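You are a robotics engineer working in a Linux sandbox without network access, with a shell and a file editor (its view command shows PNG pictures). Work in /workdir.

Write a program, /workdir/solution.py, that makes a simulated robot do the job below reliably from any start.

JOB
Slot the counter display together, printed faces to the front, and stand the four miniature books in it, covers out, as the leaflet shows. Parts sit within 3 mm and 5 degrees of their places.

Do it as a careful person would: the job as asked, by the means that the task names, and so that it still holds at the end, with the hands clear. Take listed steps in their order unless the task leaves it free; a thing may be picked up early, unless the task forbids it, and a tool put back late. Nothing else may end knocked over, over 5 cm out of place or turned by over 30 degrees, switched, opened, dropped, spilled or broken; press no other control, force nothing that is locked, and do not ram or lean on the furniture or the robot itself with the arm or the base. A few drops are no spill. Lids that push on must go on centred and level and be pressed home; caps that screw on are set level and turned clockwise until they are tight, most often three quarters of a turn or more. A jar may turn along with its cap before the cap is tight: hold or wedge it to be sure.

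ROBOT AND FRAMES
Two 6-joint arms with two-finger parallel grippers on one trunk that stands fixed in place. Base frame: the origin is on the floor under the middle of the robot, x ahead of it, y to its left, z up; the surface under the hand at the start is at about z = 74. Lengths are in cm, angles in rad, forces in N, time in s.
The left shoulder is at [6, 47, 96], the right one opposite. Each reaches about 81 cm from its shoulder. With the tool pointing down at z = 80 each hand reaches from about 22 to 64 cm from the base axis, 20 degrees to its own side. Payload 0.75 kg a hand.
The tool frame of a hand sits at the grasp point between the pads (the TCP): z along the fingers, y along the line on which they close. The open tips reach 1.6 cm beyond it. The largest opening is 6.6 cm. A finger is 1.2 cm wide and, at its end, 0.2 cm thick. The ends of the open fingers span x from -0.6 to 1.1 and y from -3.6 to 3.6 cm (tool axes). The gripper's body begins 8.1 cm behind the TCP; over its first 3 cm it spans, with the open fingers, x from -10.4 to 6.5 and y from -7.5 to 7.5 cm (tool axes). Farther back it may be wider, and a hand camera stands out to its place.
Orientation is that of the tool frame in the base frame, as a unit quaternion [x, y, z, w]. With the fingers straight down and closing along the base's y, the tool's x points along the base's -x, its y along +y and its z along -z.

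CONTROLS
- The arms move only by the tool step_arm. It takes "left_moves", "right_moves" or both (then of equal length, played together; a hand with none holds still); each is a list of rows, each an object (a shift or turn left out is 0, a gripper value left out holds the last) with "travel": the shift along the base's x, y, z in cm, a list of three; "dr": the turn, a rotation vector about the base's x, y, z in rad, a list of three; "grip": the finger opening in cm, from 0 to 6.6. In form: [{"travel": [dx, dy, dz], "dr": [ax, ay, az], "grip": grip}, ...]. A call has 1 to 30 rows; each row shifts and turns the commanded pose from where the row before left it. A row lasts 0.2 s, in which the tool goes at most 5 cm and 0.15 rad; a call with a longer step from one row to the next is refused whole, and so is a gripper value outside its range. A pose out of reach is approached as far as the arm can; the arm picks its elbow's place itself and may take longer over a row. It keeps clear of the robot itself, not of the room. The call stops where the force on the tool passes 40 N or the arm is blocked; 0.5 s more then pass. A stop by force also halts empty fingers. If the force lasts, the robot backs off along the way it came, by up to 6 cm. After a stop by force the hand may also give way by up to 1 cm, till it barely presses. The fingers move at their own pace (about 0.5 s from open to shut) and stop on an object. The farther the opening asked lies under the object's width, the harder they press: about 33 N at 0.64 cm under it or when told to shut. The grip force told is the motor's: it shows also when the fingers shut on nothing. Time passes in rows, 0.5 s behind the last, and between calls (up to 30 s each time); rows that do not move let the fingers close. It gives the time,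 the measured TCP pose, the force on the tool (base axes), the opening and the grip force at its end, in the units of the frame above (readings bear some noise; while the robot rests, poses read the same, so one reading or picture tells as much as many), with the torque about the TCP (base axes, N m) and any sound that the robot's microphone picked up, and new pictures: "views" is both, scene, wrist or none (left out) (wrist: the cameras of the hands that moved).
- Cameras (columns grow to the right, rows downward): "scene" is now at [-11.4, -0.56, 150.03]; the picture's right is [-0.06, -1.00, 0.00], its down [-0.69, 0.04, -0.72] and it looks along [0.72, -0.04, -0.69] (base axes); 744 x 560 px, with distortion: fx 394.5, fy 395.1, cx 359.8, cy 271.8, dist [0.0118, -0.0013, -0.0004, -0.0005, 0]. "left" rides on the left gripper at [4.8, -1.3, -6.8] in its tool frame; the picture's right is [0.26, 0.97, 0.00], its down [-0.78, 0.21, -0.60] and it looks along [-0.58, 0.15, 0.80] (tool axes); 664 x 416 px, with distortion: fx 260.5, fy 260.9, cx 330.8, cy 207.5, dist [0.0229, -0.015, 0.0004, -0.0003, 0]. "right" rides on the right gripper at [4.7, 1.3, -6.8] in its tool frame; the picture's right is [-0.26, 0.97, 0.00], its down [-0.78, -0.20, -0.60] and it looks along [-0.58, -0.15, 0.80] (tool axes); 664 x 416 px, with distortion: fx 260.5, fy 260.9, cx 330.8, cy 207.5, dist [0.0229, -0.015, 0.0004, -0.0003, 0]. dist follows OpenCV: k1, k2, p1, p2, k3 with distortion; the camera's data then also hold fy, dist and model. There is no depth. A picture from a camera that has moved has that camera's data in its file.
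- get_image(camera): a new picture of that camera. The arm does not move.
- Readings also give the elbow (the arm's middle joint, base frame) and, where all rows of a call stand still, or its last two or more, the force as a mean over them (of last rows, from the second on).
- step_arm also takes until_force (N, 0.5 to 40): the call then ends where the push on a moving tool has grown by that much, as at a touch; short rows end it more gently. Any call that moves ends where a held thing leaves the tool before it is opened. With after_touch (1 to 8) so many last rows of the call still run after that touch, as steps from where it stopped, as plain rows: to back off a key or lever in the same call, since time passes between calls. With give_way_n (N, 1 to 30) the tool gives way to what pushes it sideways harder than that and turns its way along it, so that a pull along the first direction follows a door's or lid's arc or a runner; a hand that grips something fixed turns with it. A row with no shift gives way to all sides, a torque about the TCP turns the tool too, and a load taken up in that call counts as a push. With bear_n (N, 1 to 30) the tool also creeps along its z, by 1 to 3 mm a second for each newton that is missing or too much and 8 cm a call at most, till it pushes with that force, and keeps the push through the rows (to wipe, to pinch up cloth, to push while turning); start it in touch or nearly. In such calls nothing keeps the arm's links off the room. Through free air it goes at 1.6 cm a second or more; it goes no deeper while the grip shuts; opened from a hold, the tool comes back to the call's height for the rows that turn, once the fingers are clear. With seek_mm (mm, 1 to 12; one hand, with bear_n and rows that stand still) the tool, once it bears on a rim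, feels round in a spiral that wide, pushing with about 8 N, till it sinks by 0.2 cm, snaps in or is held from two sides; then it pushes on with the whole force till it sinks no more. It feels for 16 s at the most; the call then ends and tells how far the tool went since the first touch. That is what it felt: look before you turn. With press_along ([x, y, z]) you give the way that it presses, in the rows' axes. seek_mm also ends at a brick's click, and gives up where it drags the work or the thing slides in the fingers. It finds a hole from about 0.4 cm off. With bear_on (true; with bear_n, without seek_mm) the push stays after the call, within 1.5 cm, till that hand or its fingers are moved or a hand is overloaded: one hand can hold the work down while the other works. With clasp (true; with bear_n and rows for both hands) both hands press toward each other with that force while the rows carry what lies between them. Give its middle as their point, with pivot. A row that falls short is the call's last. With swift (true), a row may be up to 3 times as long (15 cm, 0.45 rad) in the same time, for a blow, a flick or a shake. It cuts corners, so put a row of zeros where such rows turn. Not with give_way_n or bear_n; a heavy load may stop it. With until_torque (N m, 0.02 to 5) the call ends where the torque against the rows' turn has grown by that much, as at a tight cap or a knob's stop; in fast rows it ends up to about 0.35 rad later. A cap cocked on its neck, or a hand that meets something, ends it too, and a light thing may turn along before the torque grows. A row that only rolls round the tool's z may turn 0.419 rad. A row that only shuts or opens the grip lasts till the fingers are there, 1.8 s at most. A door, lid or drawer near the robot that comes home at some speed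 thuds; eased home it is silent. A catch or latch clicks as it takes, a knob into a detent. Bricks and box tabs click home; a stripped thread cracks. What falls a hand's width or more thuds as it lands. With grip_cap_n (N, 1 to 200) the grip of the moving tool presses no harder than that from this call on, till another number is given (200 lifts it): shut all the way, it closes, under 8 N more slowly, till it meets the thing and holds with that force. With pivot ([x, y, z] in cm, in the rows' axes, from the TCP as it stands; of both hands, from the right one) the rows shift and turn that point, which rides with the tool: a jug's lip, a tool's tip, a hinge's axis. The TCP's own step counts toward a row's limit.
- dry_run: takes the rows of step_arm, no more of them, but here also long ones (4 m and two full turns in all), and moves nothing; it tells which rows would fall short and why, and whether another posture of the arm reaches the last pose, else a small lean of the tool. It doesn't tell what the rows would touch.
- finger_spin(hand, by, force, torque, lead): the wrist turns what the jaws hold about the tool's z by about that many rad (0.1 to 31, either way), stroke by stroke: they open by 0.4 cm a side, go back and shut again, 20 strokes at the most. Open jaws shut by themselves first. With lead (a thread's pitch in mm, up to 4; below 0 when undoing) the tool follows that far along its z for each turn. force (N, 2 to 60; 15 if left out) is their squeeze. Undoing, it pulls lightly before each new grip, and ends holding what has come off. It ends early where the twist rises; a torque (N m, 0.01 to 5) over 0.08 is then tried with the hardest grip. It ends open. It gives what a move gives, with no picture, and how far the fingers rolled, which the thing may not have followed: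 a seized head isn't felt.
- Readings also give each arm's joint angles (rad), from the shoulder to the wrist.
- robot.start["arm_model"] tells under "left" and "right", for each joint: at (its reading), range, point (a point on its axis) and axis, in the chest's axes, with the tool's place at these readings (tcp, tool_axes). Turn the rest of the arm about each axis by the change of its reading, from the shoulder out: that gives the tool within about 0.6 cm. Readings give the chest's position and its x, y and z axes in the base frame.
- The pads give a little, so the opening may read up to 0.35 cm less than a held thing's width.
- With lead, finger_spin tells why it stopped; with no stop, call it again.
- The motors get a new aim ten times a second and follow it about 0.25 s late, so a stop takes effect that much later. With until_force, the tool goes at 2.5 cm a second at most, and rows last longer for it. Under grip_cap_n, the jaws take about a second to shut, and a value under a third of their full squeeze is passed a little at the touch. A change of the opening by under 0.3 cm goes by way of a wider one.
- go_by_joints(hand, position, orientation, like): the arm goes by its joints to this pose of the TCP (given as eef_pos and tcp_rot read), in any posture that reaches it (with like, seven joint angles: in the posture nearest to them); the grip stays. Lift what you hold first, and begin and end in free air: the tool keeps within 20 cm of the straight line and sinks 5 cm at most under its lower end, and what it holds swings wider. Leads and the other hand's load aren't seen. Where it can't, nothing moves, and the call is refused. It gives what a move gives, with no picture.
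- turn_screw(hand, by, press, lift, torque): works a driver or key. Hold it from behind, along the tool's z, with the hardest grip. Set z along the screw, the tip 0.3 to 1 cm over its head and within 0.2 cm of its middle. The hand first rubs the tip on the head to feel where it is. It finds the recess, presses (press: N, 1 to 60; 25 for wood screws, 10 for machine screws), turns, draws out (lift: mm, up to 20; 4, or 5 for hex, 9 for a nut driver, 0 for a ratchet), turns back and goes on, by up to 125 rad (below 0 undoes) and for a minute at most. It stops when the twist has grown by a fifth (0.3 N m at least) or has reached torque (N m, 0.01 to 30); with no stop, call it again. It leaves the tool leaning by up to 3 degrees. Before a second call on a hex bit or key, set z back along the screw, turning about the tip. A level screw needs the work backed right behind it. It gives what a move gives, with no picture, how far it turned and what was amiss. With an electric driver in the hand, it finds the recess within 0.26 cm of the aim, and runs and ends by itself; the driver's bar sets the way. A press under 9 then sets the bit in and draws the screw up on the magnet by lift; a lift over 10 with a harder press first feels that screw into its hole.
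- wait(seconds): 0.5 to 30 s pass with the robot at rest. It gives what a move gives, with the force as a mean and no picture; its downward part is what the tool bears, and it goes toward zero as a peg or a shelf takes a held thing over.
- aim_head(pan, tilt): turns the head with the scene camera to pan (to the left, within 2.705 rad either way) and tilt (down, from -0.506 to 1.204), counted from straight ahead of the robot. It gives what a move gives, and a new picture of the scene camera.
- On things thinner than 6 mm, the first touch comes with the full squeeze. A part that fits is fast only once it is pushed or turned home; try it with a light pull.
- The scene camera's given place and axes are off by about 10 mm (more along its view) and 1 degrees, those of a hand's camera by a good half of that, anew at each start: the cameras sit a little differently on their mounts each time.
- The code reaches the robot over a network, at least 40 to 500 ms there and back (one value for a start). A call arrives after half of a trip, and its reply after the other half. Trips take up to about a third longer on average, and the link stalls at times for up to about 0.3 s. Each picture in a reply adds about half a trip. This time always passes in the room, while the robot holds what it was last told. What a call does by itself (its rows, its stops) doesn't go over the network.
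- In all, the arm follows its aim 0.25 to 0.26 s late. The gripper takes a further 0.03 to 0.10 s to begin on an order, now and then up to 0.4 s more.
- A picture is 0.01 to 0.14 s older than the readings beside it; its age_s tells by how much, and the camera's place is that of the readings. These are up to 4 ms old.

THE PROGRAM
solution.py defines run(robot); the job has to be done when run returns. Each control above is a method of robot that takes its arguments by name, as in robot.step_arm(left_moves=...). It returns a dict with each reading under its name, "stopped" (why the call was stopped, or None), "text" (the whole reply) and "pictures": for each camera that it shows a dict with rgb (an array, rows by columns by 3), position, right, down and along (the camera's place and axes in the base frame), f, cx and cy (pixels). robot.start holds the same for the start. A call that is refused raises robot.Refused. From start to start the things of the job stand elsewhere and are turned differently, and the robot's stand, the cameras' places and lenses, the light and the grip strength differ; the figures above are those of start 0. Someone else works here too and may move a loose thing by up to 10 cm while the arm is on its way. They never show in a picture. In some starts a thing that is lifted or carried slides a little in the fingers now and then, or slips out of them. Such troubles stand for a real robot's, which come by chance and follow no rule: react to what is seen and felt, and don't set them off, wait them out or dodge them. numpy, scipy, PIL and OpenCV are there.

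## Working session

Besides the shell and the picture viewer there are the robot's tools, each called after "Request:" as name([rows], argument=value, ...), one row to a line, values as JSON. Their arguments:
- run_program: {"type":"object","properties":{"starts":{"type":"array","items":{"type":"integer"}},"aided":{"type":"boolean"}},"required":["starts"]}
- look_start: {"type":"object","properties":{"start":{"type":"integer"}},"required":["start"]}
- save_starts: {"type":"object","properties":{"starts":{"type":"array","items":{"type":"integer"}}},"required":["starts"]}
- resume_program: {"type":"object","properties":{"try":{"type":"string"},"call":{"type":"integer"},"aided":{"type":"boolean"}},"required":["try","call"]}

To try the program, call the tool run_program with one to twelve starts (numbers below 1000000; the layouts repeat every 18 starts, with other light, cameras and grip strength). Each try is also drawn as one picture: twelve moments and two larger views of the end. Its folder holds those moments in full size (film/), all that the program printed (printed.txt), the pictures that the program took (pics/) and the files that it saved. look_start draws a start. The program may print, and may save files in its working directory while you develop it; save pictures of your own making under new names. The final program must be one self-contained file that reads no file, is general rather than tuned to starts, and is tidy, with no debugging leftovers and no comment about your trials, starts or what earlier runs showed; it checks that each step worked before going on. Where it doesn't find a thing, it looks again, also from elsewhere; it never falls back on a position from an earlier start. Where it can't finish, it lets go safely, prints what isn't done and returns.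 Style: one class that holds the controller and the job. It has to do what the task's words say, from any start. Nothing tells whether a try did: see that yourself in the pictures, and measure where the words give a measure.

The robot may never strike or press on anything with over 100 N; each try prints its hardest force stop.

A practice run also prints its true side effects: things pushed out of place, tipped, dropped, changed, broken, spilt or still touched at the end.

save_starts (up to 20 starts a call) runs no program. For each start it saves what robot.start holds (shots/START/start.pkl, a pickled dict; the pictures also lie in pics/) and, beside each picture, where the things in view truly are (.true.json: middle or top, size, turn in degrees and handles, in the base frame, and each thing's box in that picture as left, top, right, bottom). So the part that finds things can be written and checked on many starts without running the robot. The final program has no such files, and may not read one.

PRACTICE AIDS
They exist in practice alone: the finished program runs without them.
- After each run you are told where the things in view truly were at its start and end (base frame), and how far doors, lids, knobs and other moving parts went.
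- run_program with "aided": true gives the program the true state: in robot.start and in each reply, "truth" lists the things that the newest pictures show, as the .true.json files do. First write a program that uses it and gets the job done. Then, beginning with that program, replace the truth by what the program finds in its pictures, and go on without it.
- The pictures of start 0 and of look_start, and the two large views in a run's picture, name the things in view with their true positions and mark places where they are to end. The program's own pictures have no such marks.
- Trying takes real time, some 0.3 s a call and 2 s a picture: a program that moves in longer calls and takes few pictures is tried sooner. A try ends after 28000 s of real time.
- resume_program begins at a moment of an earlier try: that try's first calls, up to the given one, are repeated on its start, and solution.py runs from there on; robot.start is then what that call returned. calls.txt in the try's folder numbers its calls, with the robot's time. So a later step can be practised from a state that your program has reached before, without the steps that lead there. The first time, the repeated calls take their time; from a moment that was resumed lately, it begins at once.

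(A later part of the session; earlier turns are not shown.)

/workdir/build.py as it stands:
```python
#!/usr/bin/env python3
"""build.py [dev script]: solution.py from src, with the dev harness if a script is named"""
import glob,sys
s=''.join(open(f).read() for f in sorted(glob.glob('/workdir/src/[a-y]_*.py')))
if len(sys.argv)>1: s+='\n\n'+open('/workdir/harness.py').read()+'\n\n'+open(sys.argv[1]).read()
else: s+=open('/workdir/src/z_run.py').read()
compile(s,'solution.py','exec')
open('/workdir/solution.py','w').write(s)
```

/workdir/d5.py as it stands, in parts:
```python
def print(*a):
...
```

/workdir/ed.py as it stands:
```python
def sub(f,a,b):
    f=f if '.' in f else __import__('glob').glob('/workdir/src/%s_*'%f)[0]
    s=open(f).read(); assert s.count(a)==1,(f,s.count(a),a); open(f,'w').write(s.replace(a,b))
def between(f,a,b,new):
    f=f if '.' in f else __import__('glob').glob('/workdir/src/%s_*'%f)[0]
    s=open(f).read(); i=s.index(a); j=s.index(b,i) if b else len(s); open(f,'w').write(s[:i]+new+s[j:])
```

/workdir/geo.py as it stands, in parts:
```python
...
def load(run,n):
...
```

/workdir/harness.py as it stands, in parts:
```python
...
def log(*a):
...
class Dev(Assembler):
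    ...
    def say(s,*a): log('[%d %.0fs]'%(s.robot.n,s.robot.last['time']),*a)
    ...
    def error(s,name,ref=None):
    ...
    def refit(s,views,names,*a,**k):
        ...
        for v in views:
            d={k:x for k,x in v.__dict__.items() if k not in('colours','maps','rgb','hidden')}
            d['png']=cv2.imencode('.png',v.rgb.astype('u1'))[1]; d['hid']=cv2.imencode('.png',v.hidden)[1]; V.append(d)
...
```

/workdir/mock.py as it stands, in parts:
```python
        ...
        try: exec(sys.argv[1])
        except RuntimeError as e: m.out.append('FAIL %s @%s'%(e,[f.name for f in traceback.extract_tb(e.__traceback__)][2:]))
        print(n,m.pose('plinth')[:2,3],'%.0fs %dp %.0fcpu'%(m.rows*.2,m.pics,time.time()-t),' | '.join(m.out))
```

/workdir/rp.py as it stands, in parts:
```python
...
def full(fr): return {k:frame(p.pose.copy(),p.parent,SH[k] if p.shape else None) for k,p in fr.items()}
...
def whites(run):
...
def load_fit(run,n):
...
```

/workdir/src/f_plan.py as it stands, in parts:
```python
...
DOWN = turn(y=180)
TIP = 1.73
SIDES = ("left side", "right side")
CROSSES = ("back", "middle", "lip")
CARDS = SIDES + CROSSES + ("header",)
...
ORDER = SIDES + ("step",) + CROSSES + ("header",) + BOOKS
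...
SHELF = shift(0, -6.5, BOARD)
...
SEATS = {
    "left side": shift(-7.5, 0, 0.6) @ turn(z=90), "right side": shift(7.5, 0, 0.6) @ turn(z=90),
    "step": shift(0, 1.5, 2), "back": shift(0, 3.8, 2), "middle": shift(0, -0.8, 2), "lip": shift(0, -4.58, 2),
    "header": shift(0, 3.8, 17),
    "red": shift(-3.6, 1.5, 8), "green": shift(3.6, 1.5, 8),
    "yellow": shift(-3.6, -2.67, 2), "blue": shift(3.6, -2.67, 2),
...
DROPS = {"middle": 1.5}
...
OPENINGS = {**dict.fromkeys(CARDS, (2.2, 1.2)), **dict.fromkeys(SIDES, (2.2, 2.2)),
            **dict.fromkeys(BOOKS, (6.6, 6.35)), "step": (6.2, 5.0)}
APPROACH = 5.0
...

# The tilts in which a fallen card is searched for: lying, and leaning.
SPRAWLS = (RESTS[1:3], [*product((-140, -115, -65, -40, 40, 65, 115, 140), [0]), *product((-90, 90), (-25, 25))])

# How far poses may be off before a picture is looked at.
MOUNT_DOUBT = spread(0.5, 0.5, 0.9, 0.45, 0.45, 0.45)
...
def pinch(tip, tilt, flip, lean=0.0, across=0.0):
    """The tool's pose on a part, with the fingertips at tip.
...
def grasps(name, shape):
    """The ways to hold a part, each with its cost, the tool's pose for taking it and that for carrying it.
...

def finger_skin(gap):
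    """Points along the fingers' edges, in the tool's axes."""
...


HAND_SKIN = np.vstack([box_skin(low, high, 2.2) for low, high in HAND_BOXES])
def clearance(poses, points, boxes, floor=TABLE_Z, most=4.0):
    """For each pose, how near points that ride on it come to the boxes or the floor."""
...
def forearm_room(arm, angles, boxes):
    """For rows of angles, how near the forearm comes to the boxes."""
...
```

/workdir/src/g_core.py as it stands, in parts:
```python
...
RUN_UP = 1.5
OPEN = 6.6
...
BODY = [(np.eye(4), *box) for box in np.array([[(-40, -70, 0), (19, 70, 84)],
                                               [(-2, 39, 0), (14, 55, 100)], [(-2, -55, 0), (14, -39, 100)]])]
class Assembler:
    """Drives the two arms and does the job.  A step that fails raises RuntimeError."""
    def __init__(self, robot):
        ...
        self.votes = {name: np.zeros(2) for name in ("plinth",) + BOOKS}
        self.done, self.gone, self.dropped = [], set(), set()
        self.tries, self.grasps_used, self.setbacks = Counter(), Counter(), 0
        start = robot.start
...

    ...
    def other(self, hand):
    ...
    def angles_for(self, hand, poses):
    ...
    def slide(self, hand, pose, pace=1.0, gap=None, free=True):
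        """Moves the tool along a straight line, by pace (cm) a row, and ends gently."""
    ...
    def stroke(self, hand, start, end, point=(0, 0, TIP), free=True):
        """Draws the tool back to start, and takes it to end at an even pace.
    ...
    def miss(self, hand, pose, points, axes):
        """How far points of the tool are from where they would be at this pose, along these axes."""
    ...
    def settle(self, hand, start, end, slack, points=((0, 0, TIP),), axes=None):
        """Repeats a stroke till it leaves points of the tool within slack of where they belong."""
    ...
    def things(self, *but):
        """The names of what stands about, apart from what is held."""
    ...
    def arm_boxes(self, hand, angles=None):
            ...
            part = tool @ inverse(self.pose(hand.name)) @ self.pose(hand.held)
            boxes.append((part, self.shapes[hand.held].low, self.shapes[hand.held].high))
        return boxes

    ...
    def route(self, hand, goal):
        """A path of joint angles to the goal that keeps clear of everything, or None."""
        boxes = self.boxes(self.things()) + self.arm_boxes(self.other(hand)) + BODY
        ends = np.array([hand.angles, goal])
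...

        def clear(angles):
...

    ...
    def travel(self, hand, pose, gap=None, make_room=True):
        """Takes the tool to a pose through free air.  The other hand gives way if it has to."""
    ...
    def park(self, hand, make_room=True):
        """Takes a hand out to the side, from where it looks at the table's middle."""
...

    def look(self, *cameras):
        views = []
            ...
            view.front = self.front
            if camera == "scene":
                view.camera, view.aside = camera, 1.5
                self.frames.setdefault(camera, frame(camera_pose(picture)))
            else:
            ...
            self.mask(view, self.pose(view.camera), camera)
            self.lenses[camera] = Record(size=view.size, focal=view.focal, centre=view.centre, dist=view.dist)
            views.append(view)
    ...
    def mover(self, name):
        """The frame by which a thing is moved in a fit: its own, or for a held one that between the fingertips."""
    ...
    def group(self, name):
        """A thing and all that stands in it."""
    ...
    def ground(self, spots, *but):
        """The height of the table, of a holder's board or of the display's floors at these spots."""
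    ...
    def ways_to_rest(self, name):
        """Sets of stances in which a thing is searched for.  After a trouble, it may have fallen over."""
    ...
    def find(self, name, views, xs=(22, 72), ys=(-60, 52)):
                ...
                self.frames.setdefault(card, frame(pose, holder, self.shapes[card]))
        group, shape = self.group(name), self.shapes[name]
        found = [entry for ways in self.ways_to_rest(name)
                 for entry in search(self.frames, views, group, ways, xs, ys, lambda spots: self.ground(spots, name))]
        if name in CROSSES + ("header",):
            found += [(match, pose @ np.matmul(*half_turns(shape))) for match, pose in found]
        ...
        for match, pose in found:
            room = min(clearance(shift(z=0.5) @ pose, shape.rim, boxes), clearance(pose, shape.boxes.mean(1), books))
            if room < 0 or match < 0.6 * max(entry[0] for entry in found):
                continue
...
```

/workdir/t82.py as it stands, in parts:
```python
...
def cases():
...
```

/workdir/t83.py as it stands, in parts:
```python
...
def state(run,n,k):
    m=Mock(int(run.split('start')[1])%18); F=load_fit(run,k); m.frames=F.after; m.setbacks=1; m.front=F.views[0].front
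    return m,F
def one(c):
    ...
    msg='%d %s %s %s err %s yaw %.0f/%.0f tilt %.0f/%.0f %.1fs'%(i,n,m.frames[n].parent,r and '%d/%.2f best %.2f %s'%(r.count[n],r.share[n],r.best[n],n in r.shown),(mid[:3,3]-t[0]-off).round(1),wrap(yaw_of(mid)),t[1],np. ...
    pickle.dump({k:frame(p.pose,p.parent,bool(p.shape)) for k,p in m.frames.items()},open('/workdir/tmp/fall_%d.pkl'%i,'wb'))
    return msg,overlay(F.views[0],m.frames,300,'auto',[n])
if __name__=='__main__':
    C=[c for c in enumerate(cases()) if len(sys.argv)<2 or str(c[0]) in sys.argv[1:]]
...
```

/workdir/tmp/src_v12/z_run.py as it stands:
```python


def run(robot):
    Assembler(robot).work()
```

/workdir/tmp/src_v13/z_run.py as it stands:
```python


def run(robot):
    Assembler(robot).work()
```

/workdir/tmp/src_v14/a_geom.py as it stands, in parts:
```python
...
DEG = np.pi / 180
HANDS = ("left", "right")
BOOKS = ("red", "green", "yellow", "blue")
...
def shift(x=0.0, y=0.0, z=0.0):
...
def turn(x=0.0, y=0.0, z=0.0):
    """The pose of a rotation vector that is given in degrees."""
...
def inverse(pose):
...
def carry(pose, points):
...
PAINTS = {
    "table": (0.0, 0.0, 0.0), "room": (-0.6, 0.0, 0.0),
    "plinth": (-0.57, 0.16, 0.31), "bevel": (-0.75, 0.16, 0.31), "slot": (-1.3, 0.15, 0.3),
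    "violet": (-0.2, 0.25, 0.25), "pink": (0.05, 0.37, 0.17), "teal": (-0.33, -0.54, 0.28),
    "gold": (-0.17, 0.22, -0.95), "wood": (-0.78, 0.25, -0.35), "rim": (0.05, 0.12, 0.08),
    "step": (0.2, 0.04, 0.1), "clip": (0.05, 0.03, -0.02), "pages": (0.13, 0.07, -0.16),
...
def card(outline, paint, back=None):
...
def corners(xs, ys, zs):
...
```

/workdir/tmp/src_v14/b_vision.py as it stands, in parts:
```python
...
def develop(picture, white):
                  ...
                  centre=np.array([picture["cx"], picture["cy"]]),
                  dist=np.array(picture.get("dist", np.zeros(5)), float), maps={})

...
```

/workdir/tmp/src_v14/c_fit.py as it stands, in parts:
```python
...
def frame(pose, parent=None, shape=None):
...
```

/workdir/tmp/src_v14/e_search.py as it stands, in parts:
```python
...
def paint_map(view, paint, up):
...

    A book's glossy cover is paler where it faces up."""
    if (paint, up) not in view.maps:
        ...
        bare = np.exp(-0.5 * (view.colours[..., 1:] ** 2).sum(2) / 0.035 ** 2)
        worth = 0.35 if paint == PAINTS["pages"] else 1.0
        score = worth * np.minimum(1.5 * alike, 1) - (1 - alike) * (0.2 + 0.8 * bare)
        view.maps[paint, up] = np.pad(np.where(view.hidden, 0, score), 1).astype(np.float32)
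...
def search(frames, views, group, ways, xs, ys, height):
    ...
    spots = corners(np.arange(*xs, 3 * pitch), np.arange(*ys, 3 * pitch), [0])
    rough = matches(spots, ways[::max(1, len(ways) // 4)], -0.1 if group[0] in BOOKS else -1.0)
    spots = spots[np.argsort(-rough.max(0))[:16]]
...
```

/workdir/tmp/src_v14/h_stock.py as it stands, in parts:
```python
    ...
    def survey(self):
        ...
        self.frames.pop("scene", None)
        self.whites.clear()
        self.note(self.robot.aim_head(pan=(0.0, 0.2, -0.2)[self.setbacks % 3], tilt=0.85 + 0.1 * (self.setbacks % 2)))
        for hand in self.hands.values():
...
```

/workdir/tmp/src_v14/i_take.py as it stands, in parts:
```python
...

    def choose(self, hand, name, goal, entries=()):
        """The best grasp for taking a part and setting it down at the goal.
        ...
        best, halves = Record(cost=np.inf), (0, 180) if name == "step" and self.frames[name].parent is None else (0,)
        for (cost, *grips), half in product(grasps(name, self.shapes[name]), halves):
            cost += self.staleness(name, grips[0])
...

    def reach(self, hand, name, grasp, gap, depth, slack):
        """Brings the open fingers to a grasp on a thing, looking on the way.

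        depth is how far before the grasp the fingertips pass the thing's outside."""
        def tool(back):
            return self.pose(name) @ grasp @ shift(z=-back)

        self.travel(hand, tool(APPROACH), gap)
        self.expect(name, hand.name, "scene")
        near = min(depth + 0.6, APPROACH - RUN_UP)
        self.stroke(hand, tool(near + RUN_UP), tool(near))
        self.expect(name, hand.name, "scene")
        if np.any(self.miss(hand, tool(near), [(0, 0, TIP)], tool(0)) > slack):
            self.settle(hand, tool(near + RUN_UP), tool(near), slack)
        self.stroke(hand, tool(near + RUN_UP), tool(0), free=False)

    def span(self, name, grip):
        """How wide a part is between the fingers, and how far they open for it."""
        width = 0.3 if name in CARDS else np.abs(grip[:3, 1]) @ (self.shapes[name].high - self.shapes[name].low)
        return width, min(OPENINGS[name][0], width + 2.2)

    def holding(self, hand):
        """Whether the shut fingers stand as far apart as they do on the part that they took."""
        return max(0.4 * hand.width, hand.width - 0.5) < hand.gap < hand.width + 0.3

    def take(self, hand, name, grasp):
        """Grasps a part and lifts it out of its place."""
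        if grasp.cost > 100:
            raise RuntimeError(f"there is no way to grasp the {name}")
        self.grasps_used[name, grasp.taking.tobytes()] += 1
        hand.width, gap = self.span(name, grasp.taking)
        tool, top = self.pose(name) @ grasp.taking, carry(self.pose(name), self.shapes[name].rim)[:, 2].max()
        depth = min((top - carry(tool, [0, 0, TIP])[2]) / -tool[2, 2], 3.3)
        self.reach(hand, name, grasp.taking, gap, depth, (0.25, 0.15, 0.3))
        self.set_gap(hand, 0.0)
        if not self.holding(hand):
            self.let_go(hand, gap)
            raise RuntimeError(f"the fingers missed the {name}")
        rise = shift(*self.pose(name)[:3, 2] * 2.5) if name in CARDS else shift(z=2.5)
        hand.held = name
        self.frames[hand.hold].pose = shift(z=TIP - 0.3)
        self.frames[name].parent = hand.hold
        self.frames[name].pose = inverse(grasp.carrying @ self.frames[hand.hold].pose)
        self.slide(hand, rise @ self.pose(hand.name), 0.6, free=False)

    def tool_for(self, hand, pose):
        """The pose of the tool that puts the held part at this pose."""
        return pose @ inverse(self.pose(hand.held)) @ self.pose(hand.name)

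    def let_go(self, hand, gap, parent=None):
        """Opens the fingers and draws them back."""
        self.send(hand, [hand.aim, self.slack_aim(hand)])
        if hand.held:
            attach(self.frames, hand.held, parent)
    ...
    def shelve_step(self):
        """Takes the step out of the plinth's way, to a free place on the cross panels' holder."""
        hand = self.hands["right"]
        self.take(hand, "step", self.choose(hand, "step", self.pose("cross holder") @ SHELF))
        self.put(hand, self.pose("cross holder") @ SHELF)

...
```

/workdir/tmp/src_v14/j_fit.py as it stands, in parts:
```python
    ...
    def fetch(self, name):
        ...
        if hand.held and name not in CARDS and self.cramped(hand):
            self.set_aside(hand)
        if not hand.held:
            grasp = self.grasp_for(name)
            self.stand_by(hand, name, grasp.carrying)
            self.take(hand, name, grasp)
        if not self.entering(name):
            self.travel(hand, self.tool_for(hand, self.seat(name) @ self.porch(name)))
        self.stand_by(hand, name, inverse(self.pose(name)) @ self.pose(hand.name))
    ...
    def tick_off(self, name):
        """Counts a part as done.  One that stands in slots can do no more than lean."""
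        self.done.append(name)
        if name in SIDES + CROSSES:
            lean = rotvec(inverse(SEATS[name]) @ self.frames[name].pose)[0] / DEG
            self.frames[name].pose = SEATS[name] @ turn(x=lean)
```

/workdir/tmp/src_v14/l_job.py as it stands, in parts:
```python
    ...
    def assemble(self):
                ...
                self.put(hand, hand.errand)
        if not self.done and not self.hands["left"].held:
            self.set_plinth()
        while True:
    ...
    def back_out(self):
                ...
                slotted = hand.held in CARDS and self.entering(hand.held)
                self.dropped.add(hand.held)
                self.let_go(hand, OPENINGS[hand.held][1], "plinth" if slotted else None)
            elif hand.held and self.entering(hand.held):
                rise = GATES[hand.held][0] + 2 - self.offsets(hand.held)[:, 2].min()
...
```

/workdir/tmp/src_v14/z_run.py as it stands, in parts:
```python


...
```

View /workdir/tmp/a.png

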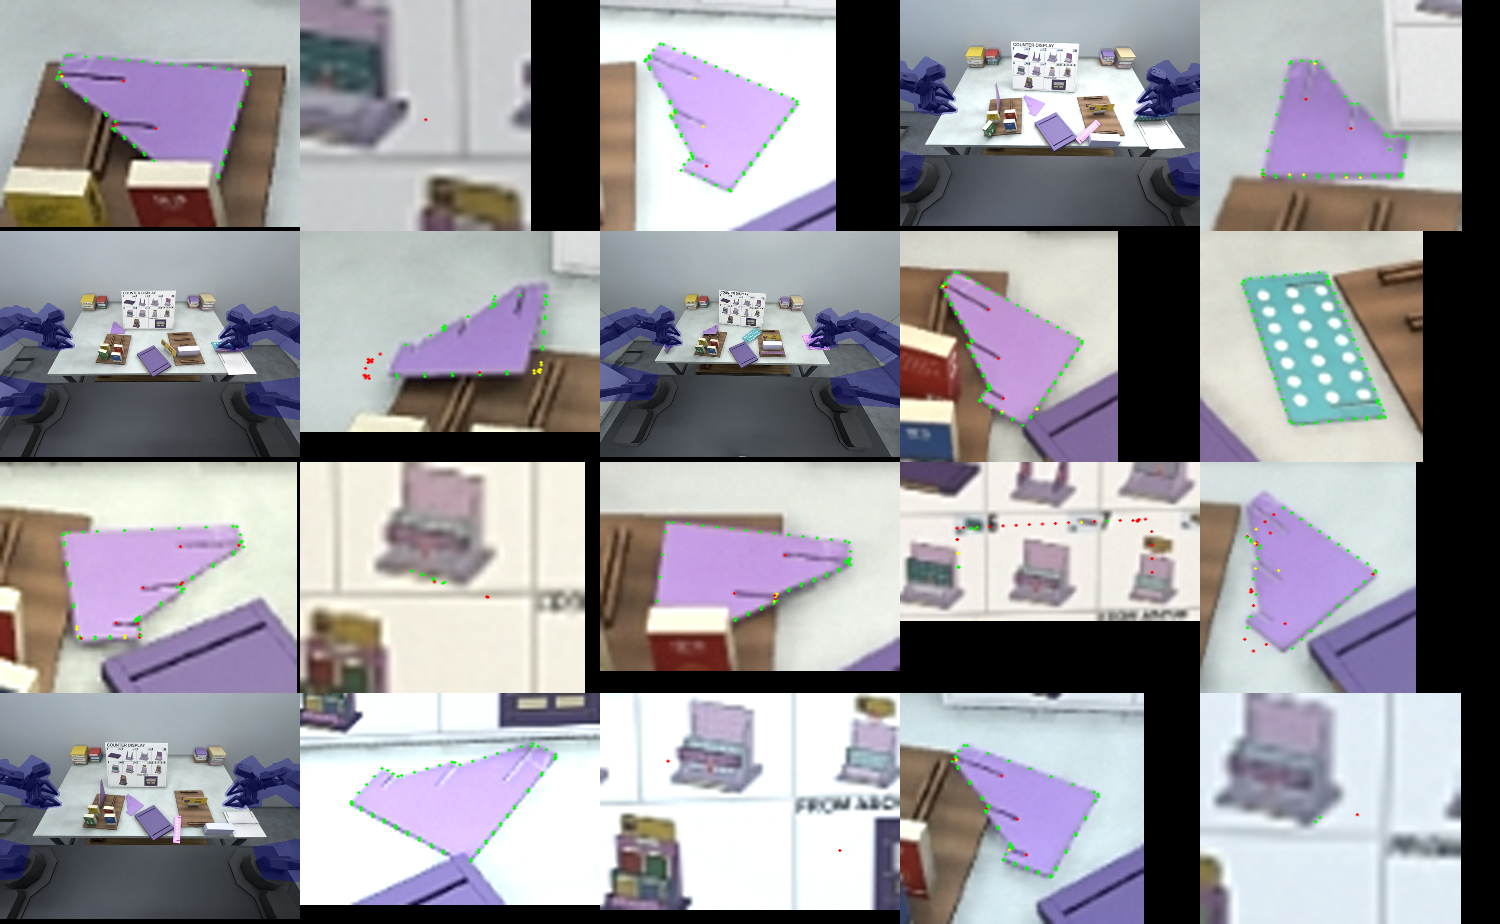

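```bash
cd /workdir && PYTHONPATH=. python3 - <<'E'
from ed import *
sub('e','''    A book's glossy cover is paler where it faces up."""''','''    A book's glossy cover is paler where it faces up.  A card's plain back is
    as white as the table, and counts only where the picture has changed."""''')
sub('e','''        worth = 0.35 if paint == PAINTS["pages"] else 1.0
''','''        worth = {PAINTS["pages"]: 0.35, PAINTS["plain"]: view.changed}.get(paint, 1.0)
''')
sub('e','-0.1 if group[0] in BOOKS else -1.0','-0.1 if group[0] in BOOKS + CARDS else -1.0')
sub('b','float), maps={})','float), changed=0.0, maps={})')
sub('g','''            self.lenses[camera] = Record(''','''            if camera == "scene":
                self.compare(view)
            self.lenses[camera] = Record(''')
sub('g','''    def look(self, *cameras):''','''    def compare(self, view):
        """Marks where the scene differs from how it was last seen while no card had fallen."""
        before = view.colours if self.backdrop is None else self.backdrop
        change = np.linalg.norm(cv2.blur(view.colours - before, (3, 3)) * [1, 2, 2], axis=2)
        view.changed = np.clip(8 * change - 0.5, -0.3, 1)
        if not self.fallen:
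            self.backdrop = np.where(view.hidden[..., None], before, view.colours)

    def look(self, *cameras):''')
sub('g','''        self.done, self.gone, self.dropped = [], set(), set()
''','''        self.done, self.gone, self.dropped, self.fallen, self.backdrop = [], set(), set(), set(), None
''')
sub('h','''        self.whites.clear()
''','''        self.whites, self.backdrop = {}, None
''')
between('f','# The tilts in which a fallen card','# How far poses may','''# The tilts in which a fallen card is searched for: lying or leaning, with either face up.
LEANS = ((40, 0), (65, 0), (115, 0), (140, 0), (90, -25), (90, 25))
SPRAWLS = [face * np.array(tilts) for tilts in ([(90, 0)], LEANS) for face in (1, -1)]

''')
sub('g','''        found = [entry for ways in self.ways_to_rest(name)
                 for entry in search(self.frames, views, group, ways, xs, ys, lambda spots: self.ground(spots, name))]
''','''        found = [entry for ways in self.ways_to_rest(name)
                 for entry in search(self.frames, views, group, ways, xs, ys, lambda spots: self.ground(spots, name))]
''')
sub('t83.py','''    return m,F''','''    for j in range(1,k):
        G=load_fit(run,j)
        for v in G.views:
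            if v.camera=='scene': m.compare(v)
    m.fallen.add(n); m.compare(F.views[0])
    return m,F''')
sub('t83.py','Pool(4)','Pool(2)')
sub('harness.py',"'rgb','hidden')","'rgb','hidden','changed')")
E
OMP_NUM_THREADS=1 python3 t83.py
```

```text
0 right side None 135/0.83 best 0.92 True err [-0.1  0.   0.1] yaw -7/150 tilt 90/90 4.0s
1 middle None 113/0.86 best 0.90 True err [0.1 0.2 0. ] yaw -22/-22 tilt 89/90 3.9s
2 left side None 162/0.94 best 1.00 True err [0.1 0.1 0.1] yaw -29/15 tilt 90/90 3.6s
3 lip None 181/0.84 best 0.85 True err [-0.  -0.1  0.1] yaw -46/-46 tilt 69/69 4.5s
4 right side None 149/0.84 best 0.89 True err [0.  0.2 0.2] yaw 91/-91 tilt 91/90 3.8s
5 header None 120/0.74 best 0.86 True err [-0.1  0.   0. ] yaw -145/-145 tilt 0/0 4.6s
6 right side None 165/0.79 best 0.99 True err [-0.1 -0.   0.1] yaw -86/4 tilt 101/101 3.5s
7 middle None 100/0.83 best 0.90 True err [-0.2  0.2 -0.2] yaw -44/-44 tilt 90/92 3.8s
8 right side None 151/0.89 best 0.91 True err [0.1 0.1 0.1] yaw -29/-110 tilt 81/81 4.3s
9 middle None 164/0.93 best 0.97 True err [0. 0. 0.] yaw 7/7 tilt 91/90 4.0s
10 left side None 149/0.81 best 0.86 True err [ 0.2 -0.1  0.1] yaw 7/80 tilt 94/93 4.2s
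11 middle None 104/0.88 best 0.94 True err [-0.1  0.   0.1] yaw -4/-4 tilt 90/90 3.8s
12 right side None 142/0.84 best 0.85 True err [ 0.1 -0.  -0. ] yaw 2/91 tilt 101/101 4.1s
13 back None None err [138.   33.3 -69.3] yaw 0/-83 tilt 0/64 3.7s
14 left side None 152/0.94 best 0.95 True err [-0.  -0.1  0.1] yaw -43/136 tilt 90/90 4.1s
15 lip None 138/0.67 best 0.68 True err [-0.   0.  -0.1] yaw -11/-11 tilt 97/98 5.4s
16 left side None 151/0.93 best 1.00 True err [ 0.2 -0.1  0.1] yaw -125/-117 tilt 90/90 4.5s
17 lip None 41/0.85 best 0.56 True err [35.  19.6 -0.5] yaw -74/-22 tilt 72/85 5.3s
18 right side None 158/0.90 best 0.93 True err [-0.  -0.2  0.1] yaw -23/-102 tilt 85/85 4.3s
19 lip None 82/0.94 best 0.94 True err [-0.1  0.1  0.2] yaw -80/-80 tilt 124/128 6.4s
```

View /workdir/tmp/a.png

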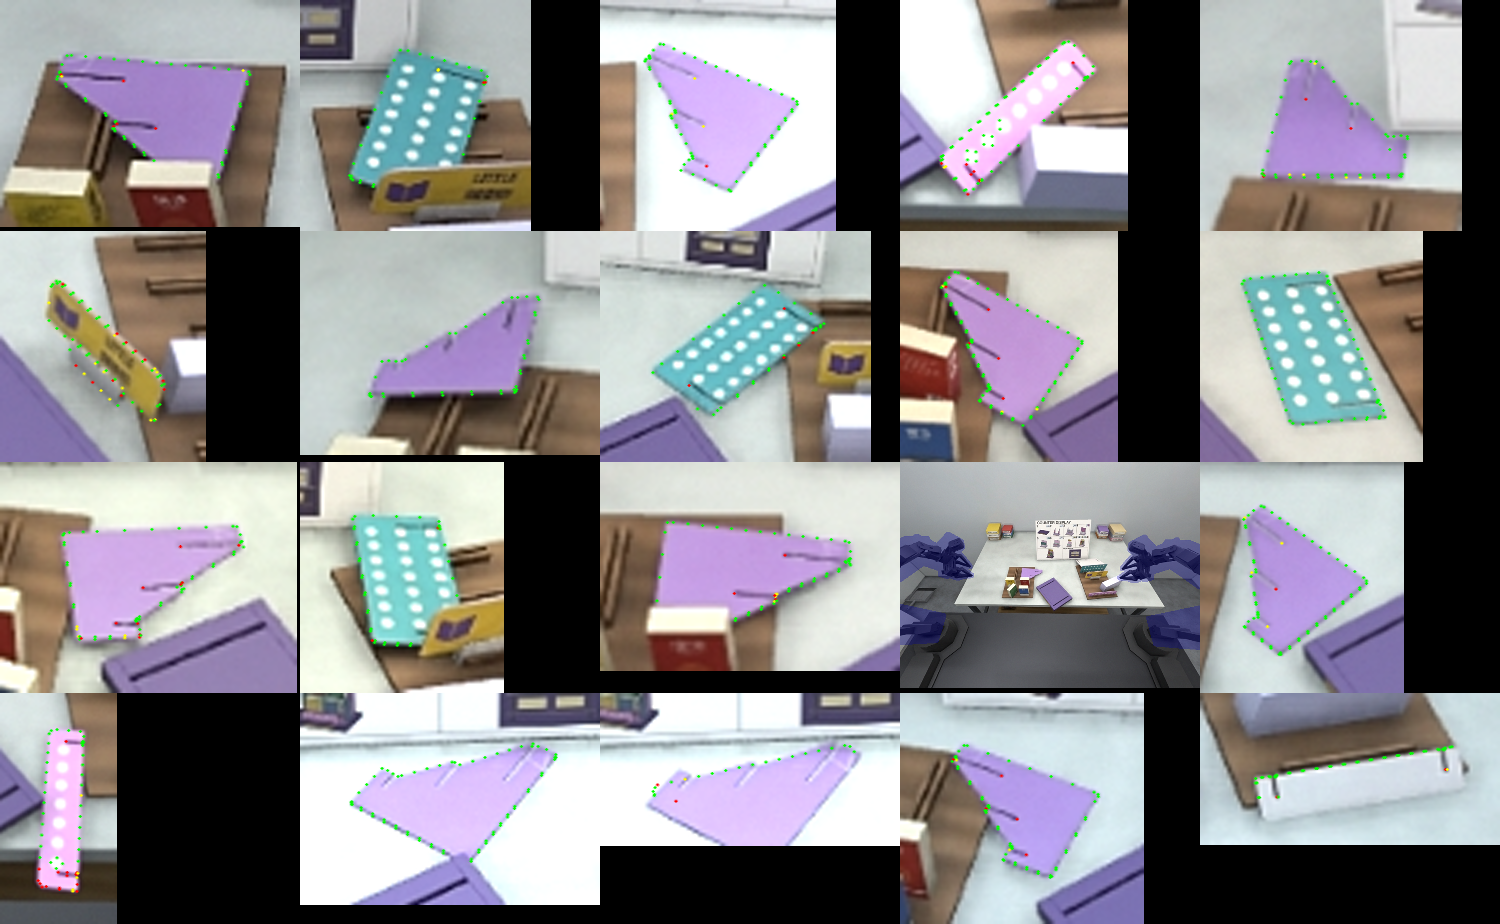

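```bash
cd /workdir && PYTHONPATH=. python3 - <<'E'
from ed import *
sub('g','''            room = min(clearance(shift(z=0.5) @ pose, shape.rim, boxes), clearance(pose, shape.boxes.mean(1), books))
''','''            room = min(clearance(shift(z=0.5) @ pose, core if name in CARDS else shape.rim, boxes),
                       clearance(shift(z=0.5) @ pose, core, books))
''')
sub('g','''        group, shape = self.group(name), self.shapes[name]
        found =''','''        group, shape, core = self.group(name), self.shapes[name], self.shapes[name].boxes.mean(1)
        found =''')
sub('g','''            boxes.append((part, self.shapes[hand.held].low, self.shapes[hand.held].high))
''','''            boxes += [(part, *box) for box in self.shapes[hand.held].boxes]
''')
sub('f','''# How far poses may be off''','''# Where the fingers span a lying card: its width there, and places (x, z) with the turn of that line about y.
# The back and the middle are only narrow between a slot and their end.
WAISTS = {**dict.fromkeys(SIDES, (5.0, [(-5.3, 2.5, 90), *product([3.66], [11.4], (16, 4, 28))])),
          "back": (1.32, [*product((-8.7, 8.7), (3, 6.5), [0])]), "middle": (1.32, [(-8.7, 2.5, 0), (8.7, 2.5, 0)]),
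          "lip": (3.6, [*product((0, -3, 3, -6, 6), [1.8], [90])]), "header": (6.0, [(-5.3, 5, 90), (5.3, 5, 90)])}

# How far poses may be off''')
sub('f','''def finger_skin(gap):''','''def leaning_grasps():
    """Ways to take the step, as grasps gives them, with the hand leant away from what stands close beside it."""
    ways = product((0, -3, 3, -5.5, 5.5), (0, 15, 30), (0, 1), (-16, 16, -24, 24))
    return [(6 + abs(x) / 3 + tilt / 25 + abs(lean) / 8, *[pinch((x, -0.02 * lean, 4.4), tilt, flip, lean)] * 2)
            for x, tilt, flip, lean in ways]


def waist_grasps(name, face):
    """Ways to pinch a card between two of its edges, from the side of its back (face 1) or its front (-1).

    The lowest corner of the fingertips is pressed a little beyond the card."""
    ways = []
    for (x, z, by), tilt, flip in product(WAISTS[name][1], range(-50, 51, 10), (0, 1)):
        grip = pinch((0, 0, 0), tilt, flip, across=90)
        grip = turn(y=by) @ turn(x=-90 * face) @ grip @ shift(0.49 * np.sign(grip[2, 0].round(3)) - 0.29)
        ways.append((3 + (tilt / 30) ** 2 + abs(x) / 6 * (name == "lip"), shift(x, -0.4 * face, z) @ grip,
                     shift(np.clip(x, -8.34, 8.34), -0.2 * face, z) @ grip))
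    return ways


def corner_grasps(name, shape, leans=(0,)):
    """Ways to pinch a card by its faces, at one of its lower corners."""
    ways = []
    for end, tilt, flip, lean in product((1, -1), range(60, 211, 30), (0, 1), leans):
        tip = shift(end * (shape.high[0] - 2), 0, 3.6 if name == "header" else 1.6) @ turn(y=end * tilt)
        ways.append((abs(lean) / 8, tip @ pinch((0, 0, 0), 0, flip, lean), tip @ pinch((0, 0, 0), 0, flip)))
    return ways


def meeting_places(seed):
    """Poses of a card, turned at random, in the air between the two shoulders."""
    random = np.random.default_rng(seed)
    poses = np.tile(np.eye(4), (1200, 1, 1))
    poses[:, :3, :3] = Rotation.from_quat(random.standard_normal((len(poses), 4))).as_matrix()
    poses[:, :3, 3] = random.uniform((30, -12, 92), (46, 12, 108), (len(poses), 3))
    return poses


def finger_skin(gap):''')

between('i','    def choose(self','        boxes = self.boxes','''    def choose(self, hand, name, goal, entries=(), extra=()):
        """The best of the usual and these extra grasps for taking a part and setting it down at the goal.

        The step's ends are alike, so its own axes may be turned round."""
''')
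sub('i','product(grasps(name, self.shapes[name]), halves)','product([*grasps(name, self.shapes[name]), *extra], halves)')
between('i','    def reach(self','    def holding','''    def reach(self, hand, name, grasp, gap, depth, slack):
        """Brings the open fingers to a grasp on a thing, looking on the way.

        depth is how far before the grasp the fingertips pass the thing's outside."""
        def tool(back):
            return self.pose(name) @ grasp @ shift(z=-back)

        def room():
            return self.hand_room(hand, tool(0)[None], gap, self.boxes(self.things(name)))[1][0]

        def follow():
            self.expect(name, *(HANDS if self.other(hand).held else [hand.name]), "scene")
            if room() < min(planned - 0.7, 0):
                raise RuntimeError(f"the {name} has moved to where the fingers have no room")

        planned, near = room(), min(depth + 0.6, APPROACH - RUN_UP)
        self.travel(hand, tool(APPROACH), gap)
        follow()
        self.stroke(hand, tool(near + RUN_UP), tool(near))
        follow()
        if np.any(self.miss(hand, tool(near), [(0, 0, TIP)], tool(0)) > slack):
            self.settle(hand, tool(near + RUN_UP), tool(near), slack)
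        self.stroke(hand, tool(near + RUN_UP), tool(0), free=False)

    def span(self, name, grip):
        """How wide a part is between the fingers, and how far they open for it."""
        across = np.abs(grip[:3, 1])
        if name in CARDS and across[1] < 0.5:
            return WAISTS[name][0], 2.2 if WAISTS[name][0] < 2 else min(OPEN, WAISTS[name][0] + 1.6)
        size = self.shapes[name].high - self.shapes[name].low
        width = 0.3 if name in CARDS else size[across.argmax()] / across.max()
        return width, min(OPENINGS[name][0], width + 2.2)

''')
between('i','    def take(self','    def tool_for','''    def take(self, hand, name, grasp):
        """Grasps a part and lifts it out of its place, or takes it over from the other hand."""
        if grasp.cost > 100:
            raise RuntimeError(f"there is no way to grasp the {name}")
        self.grasps_used[name, grasp.taking.tobytes()] += 1
        hand.width, gap = self.span(name, grasp.taking)
        tool, top = self.pose(name) @ grasp.taking, carry(self.pose(name), self.shapes[name].rim)[:, 2].max()
        depth = min((top - carry(tool, [0, 0, TIP])[2]) / -tool[2, 2], 3.3)
        if name in self.fallen:
            depth = 0.7 if hand.width > 1 else 2.6
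        self.reach(hand, name, grasp.taking, gap, depth, (0.25, 0.15 if gap > hand.width + 0.9 else 0.05, 0.3))
        self.set_gap(hand, 0.0)
        if not self.holding(hand):
            self.let_go(hand, gap)
            raise RuntimeError(f"the fingers missed the {name}")
        giver, slotted = self.other(hand), name in CARDS and self.frames[name].parent
        rise = shift(*self.pose(name)[:3, 2] * 2.5) if slotted else shift(z=2.5)
        hand.held = name
        self.frames[hand.hold].pose = shift(z=TIP - 0.3)
        self.frames[name].parent = hand.hold
        self.frames[name].pose = inverse(grasp.carrying @ self.frames[hand.hold].pose)
        if giver.held == name:
            giver.held = None
            self.let_go(giver, giver.width + (0.45 if giver.width > 1 else 1.9))
        else:
            self.slide(hand, rise @ self.pose(hand.name), 0.6, free=False)

''')
sub('i','''        """Takes the step out of the plinth's way, to a free place on the cross panels' holder."""
        hand = self.hands["right"]
        self.take(hand, "step", self.choose(hand, "step", self.pose("cross holder") @ SHELF))
''','''        """Takes the step to a free place on the cross panels' holder."""
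        hand = self.hands["right"]
        self.take(hand, "step", self.choose(hand, "step", self.pose("cross holder") @ SHELF, extra=leaning_grasps()))
''')
sub('j','''            self.set_aside(hand)
        if not hand.held:
''','''            self.set_aside(hand)
        if name in self.fallen:
            self.retrieve(name)
        if name == "step" and not hand.held and self.grasp_for(name).cost > 100:
            self.shelve_step()
        if not hand.held:
''')
sub('l','''        if not self.done and not self.hands["left"].held:
''','''        if not self.done and not self.fallen and not self.hands["left"].held:
''')
sub('l','''                self.dropped.add(hand.held)
''','''                self.dropped.add(hand.held)
                self.fallen |= self.dropped & set(CARDS)
''')
sub('j','''        self.done.append(name)
''','''        self.done.append(name)
        self.fallen.discard(name)
''')
open('src/j_gfallen.py','w').write('''
    # ------------------------------------------------------------ fallen cards

    def pick_up(self, name):
        """Lifts a fallen card by whatever part of it either hand gets at best."""
        pose, boxes, best = self.pose(name), self.boxes(self.things(name)), Record(cost=np.inf)
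        kinds = ((shift(z=0.9) @ pose, waist_grasps(name, np.sign(pose[2, 1]))),
                 (pose, corner_grasps(name, self.shapes[name], (0, -15, 15))))
        for hand, (place, ways) in product(self.hands.values(), kinds):
            grips, gap = np.array([way[1] for way in ways]), self.span(name, ways[0][1])[1]
            for (cost, taking, carrying), strain in zip(ways, self.strain(hand, place @ grips, np.eye(4), gap, boxes)):
                cost += strain + self.staleness(name, taking)
                if cost < best.cost:
                    best = Record(cost=cost, taking=taking, carrying=carrying, hand=hand)
        self.take(best.hand, name, best)

    def meeting_costs(self, hand, places, grip):
        """What it costs a hand to have this grip on a card at each place.  It best points down and inward."""
        tools, costs = places @ grip, np.full(len(places), 100.0)
        able = self.angles_for(hand, tools)[1] > 2
        if able.any():
            costs[able] = self.strain(hand, places[able], grip, OPEN, self.boxes(self.things()))
        return costs + 4 * (1 + tools[:, 1:3, 2] @ [0.7 * hand.side, 0.7])

    def plan_meeting(self, giver, ways):
        """Where a hand best holds its card out, and by which of these grasps the other one takes it."""
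        taker, name, boxes = self.other(giver), giver.held, self.arm_boxes(giver)[:len(HAND_BOXES) + 2]
        held, places = inverse(self.pose(name)) @ self.pose(giver.name), meeting_places(self.setbacks)
        places = places[clearance(places, self.shapes[name].rim, self.boxes(self.things()) + BODY) > 3]
        places = places[self.meeting_costs(giver, places, held) < 100]
        giving, plans = self.meeting_costs(giver, places, held), []
        for cost, _, grip in ways:
            tools = [self.pose(name) @ grip @ shift(z=-back) for back in (0, APPROACH)]
            apart = clearance(tools, np.vstack([HAND_SKIN, finger_skin(2.2)]), boxes, 0).min()
            if cost < 100 and apart > 1.8:
                costs = cost + 4 - apart + giving + self.meeting_costs(taker, places, grip)
                plans += [Record(cost=costs[number], taking=grip, carrying=grip, place=places[number])
                          for number in np.argsort(costs)[:5] if costs[number] < 100]
        for plan in sorted(plans, key=lambda plan: plan.cost):
            first, second = (self.angles_for(hand, plan.place @ grip)[0][0]
                             for hand, grip in ((giver, held), (taker, plan.taking)))
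            if min(forearm_room(taker.arm, second, self.arm_boxes(giver, first)),
                   forearm_room(giver.arm, first, self.arm_boxes(taker, second))) > 3:
                return plan
        return None

    def pass_over(self, giver):
        """Passes a card to the other hand, and tells whether that now holds it as it has to go in."""
        taker, name, plan = self.other(giver), giver.held, None
        if not self.inspect(name, *HANDS, "scene"):
            raise RuntimeError(f"the {name} is not to be seen in the fingers")
        if taker is self.worker(name):
            seat, boxes = self.seat(name)[None] @ shift(z=DROPS.get(name, 0)), self.boxes(self.things())
            plan = self.plan_meeting(giver, [
                (cost + self.strain(taker, seat, grip, OPENINGS[name][1], boxes, [self.porch(name)])[0], grip, grip)
                for cost, taking, grip in grasps(name, self.shapes[name]) if np.allclose(taking, grip)])
        ready = plan is not None
        plan = plan or self.plan_meeting(giver, corner_grasps(name, self.shapes[name]))
        if plan is None:
            raise RuntimeError(f"the {name} cannot be passed from hand to hand")
        self.travel(giver, self.tool_for(giver, plan.place))
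        self.expect(name, *HANDS, "scene")
        self.take(taker, name, plan)
        return ready

    def retrieve(self, name):
        """Gets a card that has slipped out of the fingers back, unless it can be taken as it stands."""
        if self.mover(name) == name and self.grasp_for(name).cost > 100:
            self.pick_up(name)
        for _ in range(4):
            holders = [hand for hand in self.hands.values() if hand.held]
            if not holders or self.pass_over(holders[0]):
                self.fallen, self.setbacks = set(), min(self.setbacks, 1)
                return
        raise RuntimeError(f"the {name} cannot be taken by its top")
''')
E
cat > t84.py <<'E'
from t83 import *
import traceback
class M2(Mock):
    def set_gap(s,h,g): h.gap=g if g>0 else h.width
    def take(s,hand,name,g):
        T=s.pose(name)@g.taking
        s.out.append('%s %.1f w%.1f down%.0f'%(hand.name[0],g.cost,s.span(name,g.taking)[0],np.arccos(-T[2,2])/DEG)); Assembler.take(s,hand,name,g)
def one(c):
    i,(run,n,k,t)=c; m=M2(int(run.split('start')[1])%18); fr=full(pickle.load(open('/workdir/tmp/fall_%d.pkl'%i,'rb')))
    m.frames.update({k:p for k,p in fr.items() if p.shape}); m.fallen.add(n); m.setbacks=1
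    for p in ORDER[:ORDER.index(n)]: m.frames[p]=frame(SEATS[p],'plinth',m.shapes[p]); m.done.append(p)
    t0=time.time()
    try: m.fit_in(n)
    except RuntimeError as e: m.out.append('FAIL %s @%s'%(e,[f.name for f in traceback.extract_tb(e.__traceback__)][2:]))
    return '%d %s %.0fs %.0fcpu '%(i,n,m.rows*.2,time.time()-t0)+' | '.join(m.out)
if __name__=='__main__':
    C=[c for c in enumerate(cases()) if len(sys.argv)<2 or str(c[0]) in sys.argv[1:]]
    for r in Pool(2).map(one,C,1): print(r)
E
sed -i "s#glob('/workdir/src/%s_\*'%f)\[0\]#glob('/workdir/src/%s*'%{'j':'j_fit','jg':'j_g'}.get(f,f+'_'))[0]#" ed.py
export OMP_NUM_THREADS=1; python3 t83.py 13 | cut -c1-200; python3 t84.py
```

```text
13 back None None err [138.   33.3 -69.3] yaw 0/-83 tilt 0/64 3.8s
0 right side 84s 0cpu l 3.0 w5.0 down1 | r 0.1 w0.3 down51 | l 1.4 w0.3 down59
1 middle 99s 1cpu r 4.0 w1.3 down21 | l 0.4 w0.3 down28 | r 0.4 w0.3 down61
2 left side 89s 1cpu l 3.8 w5.0 down1 | r 0.1 w0.3 down41 | l 1.6 w0.3 down57
3 lip 77s 1cpu r 3.9 w3.6 down28 | l 0.5 w0.3 down28 | r 3.6 w0.3 down19
4 right side 87s 1cpu l 7.2 w5.0 down49 | r 0.9 w0.3 down30 | l 1.4 w0.3 down48
5 header 30s 0cpu r 0.3 w0.3 down10
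6 right side 104s 2cpu l 4.6 w5.0 down32 | r 0.1 w0.3 down52 | l 2.5 w0.3 down74
7 middle 85s 1cpu r 5.8 w1.3 down30 | l 0.2 w0.3 down53 | r 1.6 w0.3 down39
8 right side 2s 0cpu l 108.4 w5.0 down13 | FAIL there is no way to grasp the right side @['fetch', 'retrieve', 'pick_up', 'take', 'take']
9 middle 96s 2cpu r 3.5 w1.3 down1 | l 0.2 w0.3 down41 | r 0.4 w0.3 down32
10 left side 59s 0cpu r 4.0 w5.0 down30 | l 2.7 w0.3 down33
11 middle 2s 0cpu r 107.9 w1.3 down0 | FAIL there is no way to grasp the middle @['fetch', 'retrieve', 'pick_up', 'take', 'take']
12 right side 85s 1cpu l 3.0 w5.0 down11 | r 0.1 w0.3 down48 | l 1.6 w0.3 down57
13 back 2s 0cpu l 939.6 w0.3 down60 | FAIL there is no way to grasp the back @['fetch', 'retrieve', 'pick_up', 'take', 'take']
14 left side 71s 0cpu l 4.7 w5.0 down10 | r 0.1 w0.3 down51 | l 2.3 w0.3 down76
15 lip 88s 1cpu r 4.7 w3.6 down19 | l 0.1 w0.3 down50 | r 5.2 w0.3 down69
16 left side 52s 0cpu r 5.1 w5.0 down40 | l 1.6 w0.3 down61
17 lip 2s 0cpu r 108.6 w3.6 down27 | FAIL there is no way to grasp the lip @['fetch', 'retrieve', 'pick_up', 'take', 'take']
18 right side 2s 0cpu l 106.7 w5.0 down19 | FAIL there is no way to grasp the right side @['fetch', 'retrieve', 'pick_up', 'take', 'take']
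19 lip 83s 1cpu r 4.6 w3.6 down35 | l 0.1 w0.3 down44 | r 2.6 w0.3 down61
```

```bash
cd /workdir && cat > d8.py <<'E'
class Drop(Dev):
    cut=None
    def play(s,hand,path,gap=None,free=True):
        if s.cut is not None and hand.held:
            cut=min(s.cut,len(path)-3); s.cut=None
            super().play(hand,path[:cut+1]); n=hand.held; s.say('DROP',n,cut,len(path))
            super().play(hand,path[cut+1:cut+3],1.5); s.set_gap(hand,0.0)
            raise EOFError
        super().play(hand,path,gap,free)
    def stock(s):
        for n in s.fallen: s.say('FOUND',n,s.frames[n].parent,s.pose(n)[:3,3],'up',s.pose(n)[2,:3],'err',s.error(n))
    def expect(s,n,*c):
        try: super().expect(n,*c)
        finally:
            if n in s.fallen: s.say('   tips',*[carry(inverse(s.pose(n))@s.pose(h),[0,0,TIP]) for h in HANDS])
    def work(s):
        s.survey(); s.set_plinth(); rng=np.random.default_rng(int(s.robot.start['pictures']['scene']['rgb'].sum()))
        for n in ('left side',)+CROSSES+('header',):
            hand=s.worker(n); s.setbacks=0; s.look('scene')
            try:
                s.take(hand,n,s.grasp_for(n)); s.cut=int(rng.integers(4,20))
                s.travel(hand,s.tool_for(hand,s.seat(n)@s.porch(n)))
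            except EOFError: pass
            except RuntimeError as e: s.cut=None; s.say('!! before',e)
            ok=False
            for s.setbacks in range(1,6):
                try:
                    s.back_out(); s.take_stock(); s.retrieve(n)
                    if not hand.held: s.take(hand,n,s.grasp_for(n))
                    s.expect(n,*HANDS,'scene'); ok=True; break
                except RuntimeError as e:
                    s.say('!!',e,[f.name for f in traceback.extract_tb(sys.exc_info()[2])][1:])
                    if s.setbacks>1 and ('no way' in str(e) or str(e).endswith('be seen')): break
            s.say('RESULT',n,ok,s.setbacks); _print(n,ok,s.setbacks)
            try:
                if ok and n in SIDES: s.fit_in(n); s.tick_off(n); continue
                for h in s.hands.values():
                    if h.held:
                        s.travel(h,shift(25,85*h.side,85)@turn(z=50*h.side)@DOWN); s.let_go(h,6.6); s.frames[n].pose=shift(200,0,0)
                s.back_out()
                for h in s.hands.values(): s.park(h)
            except RuntimeError as e:
                s.say('!! after',e)
                if any(h.held for h in s.hands.values()): return
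            if n in s.dropped: s.frames[n].pose=shift(200,0,0)
            s.fallen=set(); s.dropped=set()
def run(robot):
    try: Drop(robot).work()
    except Exception as e: log(traceback.format_exc()); _print(repr(e))
E
./build.py d8.py; python3 mock.py "m.assemble(); m.withdraw()" 0 3; python3 mock.py "h=m.hands['right'];m.take(h,'back',m.grasp_for('back')); m.travel(h,shift(25,85*h.side,85)@turn(z=50*h.side)@DOWN)" 0
```

```text
0 [36.  -6.1] 506s 190p 5cpu step:0.0 t0 | put [  6. -28.] -87 | drag 40 r3.0 f4.4 | left:1.2 t30 | righ:1.2 t30 | step:0.7 t0 | back:1.5 t30 | midd:0.0 t0 | lip:2.2 t0 | head:0.0 t0 | red:2.0 t35 | yell:2.1 t35 | gree:2.0 t35 | blue:2.0 t35
3 [36. -9.] 537s 196p 6cpu step:0.0 t0 | put [  8. -27.] -77 | drag -124 r2.0 f4.4 | left:1.2 t30 | righ:1.6 t40 | step:0.7 t0 | back:0.0 t0 | midd:0.0 t0 | lip:2.2 t0 | head:0.0 t0 | yell:2.0 t35 | gree:1.6 t35 | blue:2.0 t35 | TURN | red:2.3 t0 | put [-0. -0.] 140 | red:2.0 t35
0 [55.6  0.5] 15s 4p 0cpu back:3.8 t60 | FAIL the right hand finds no free way @['travel']
```

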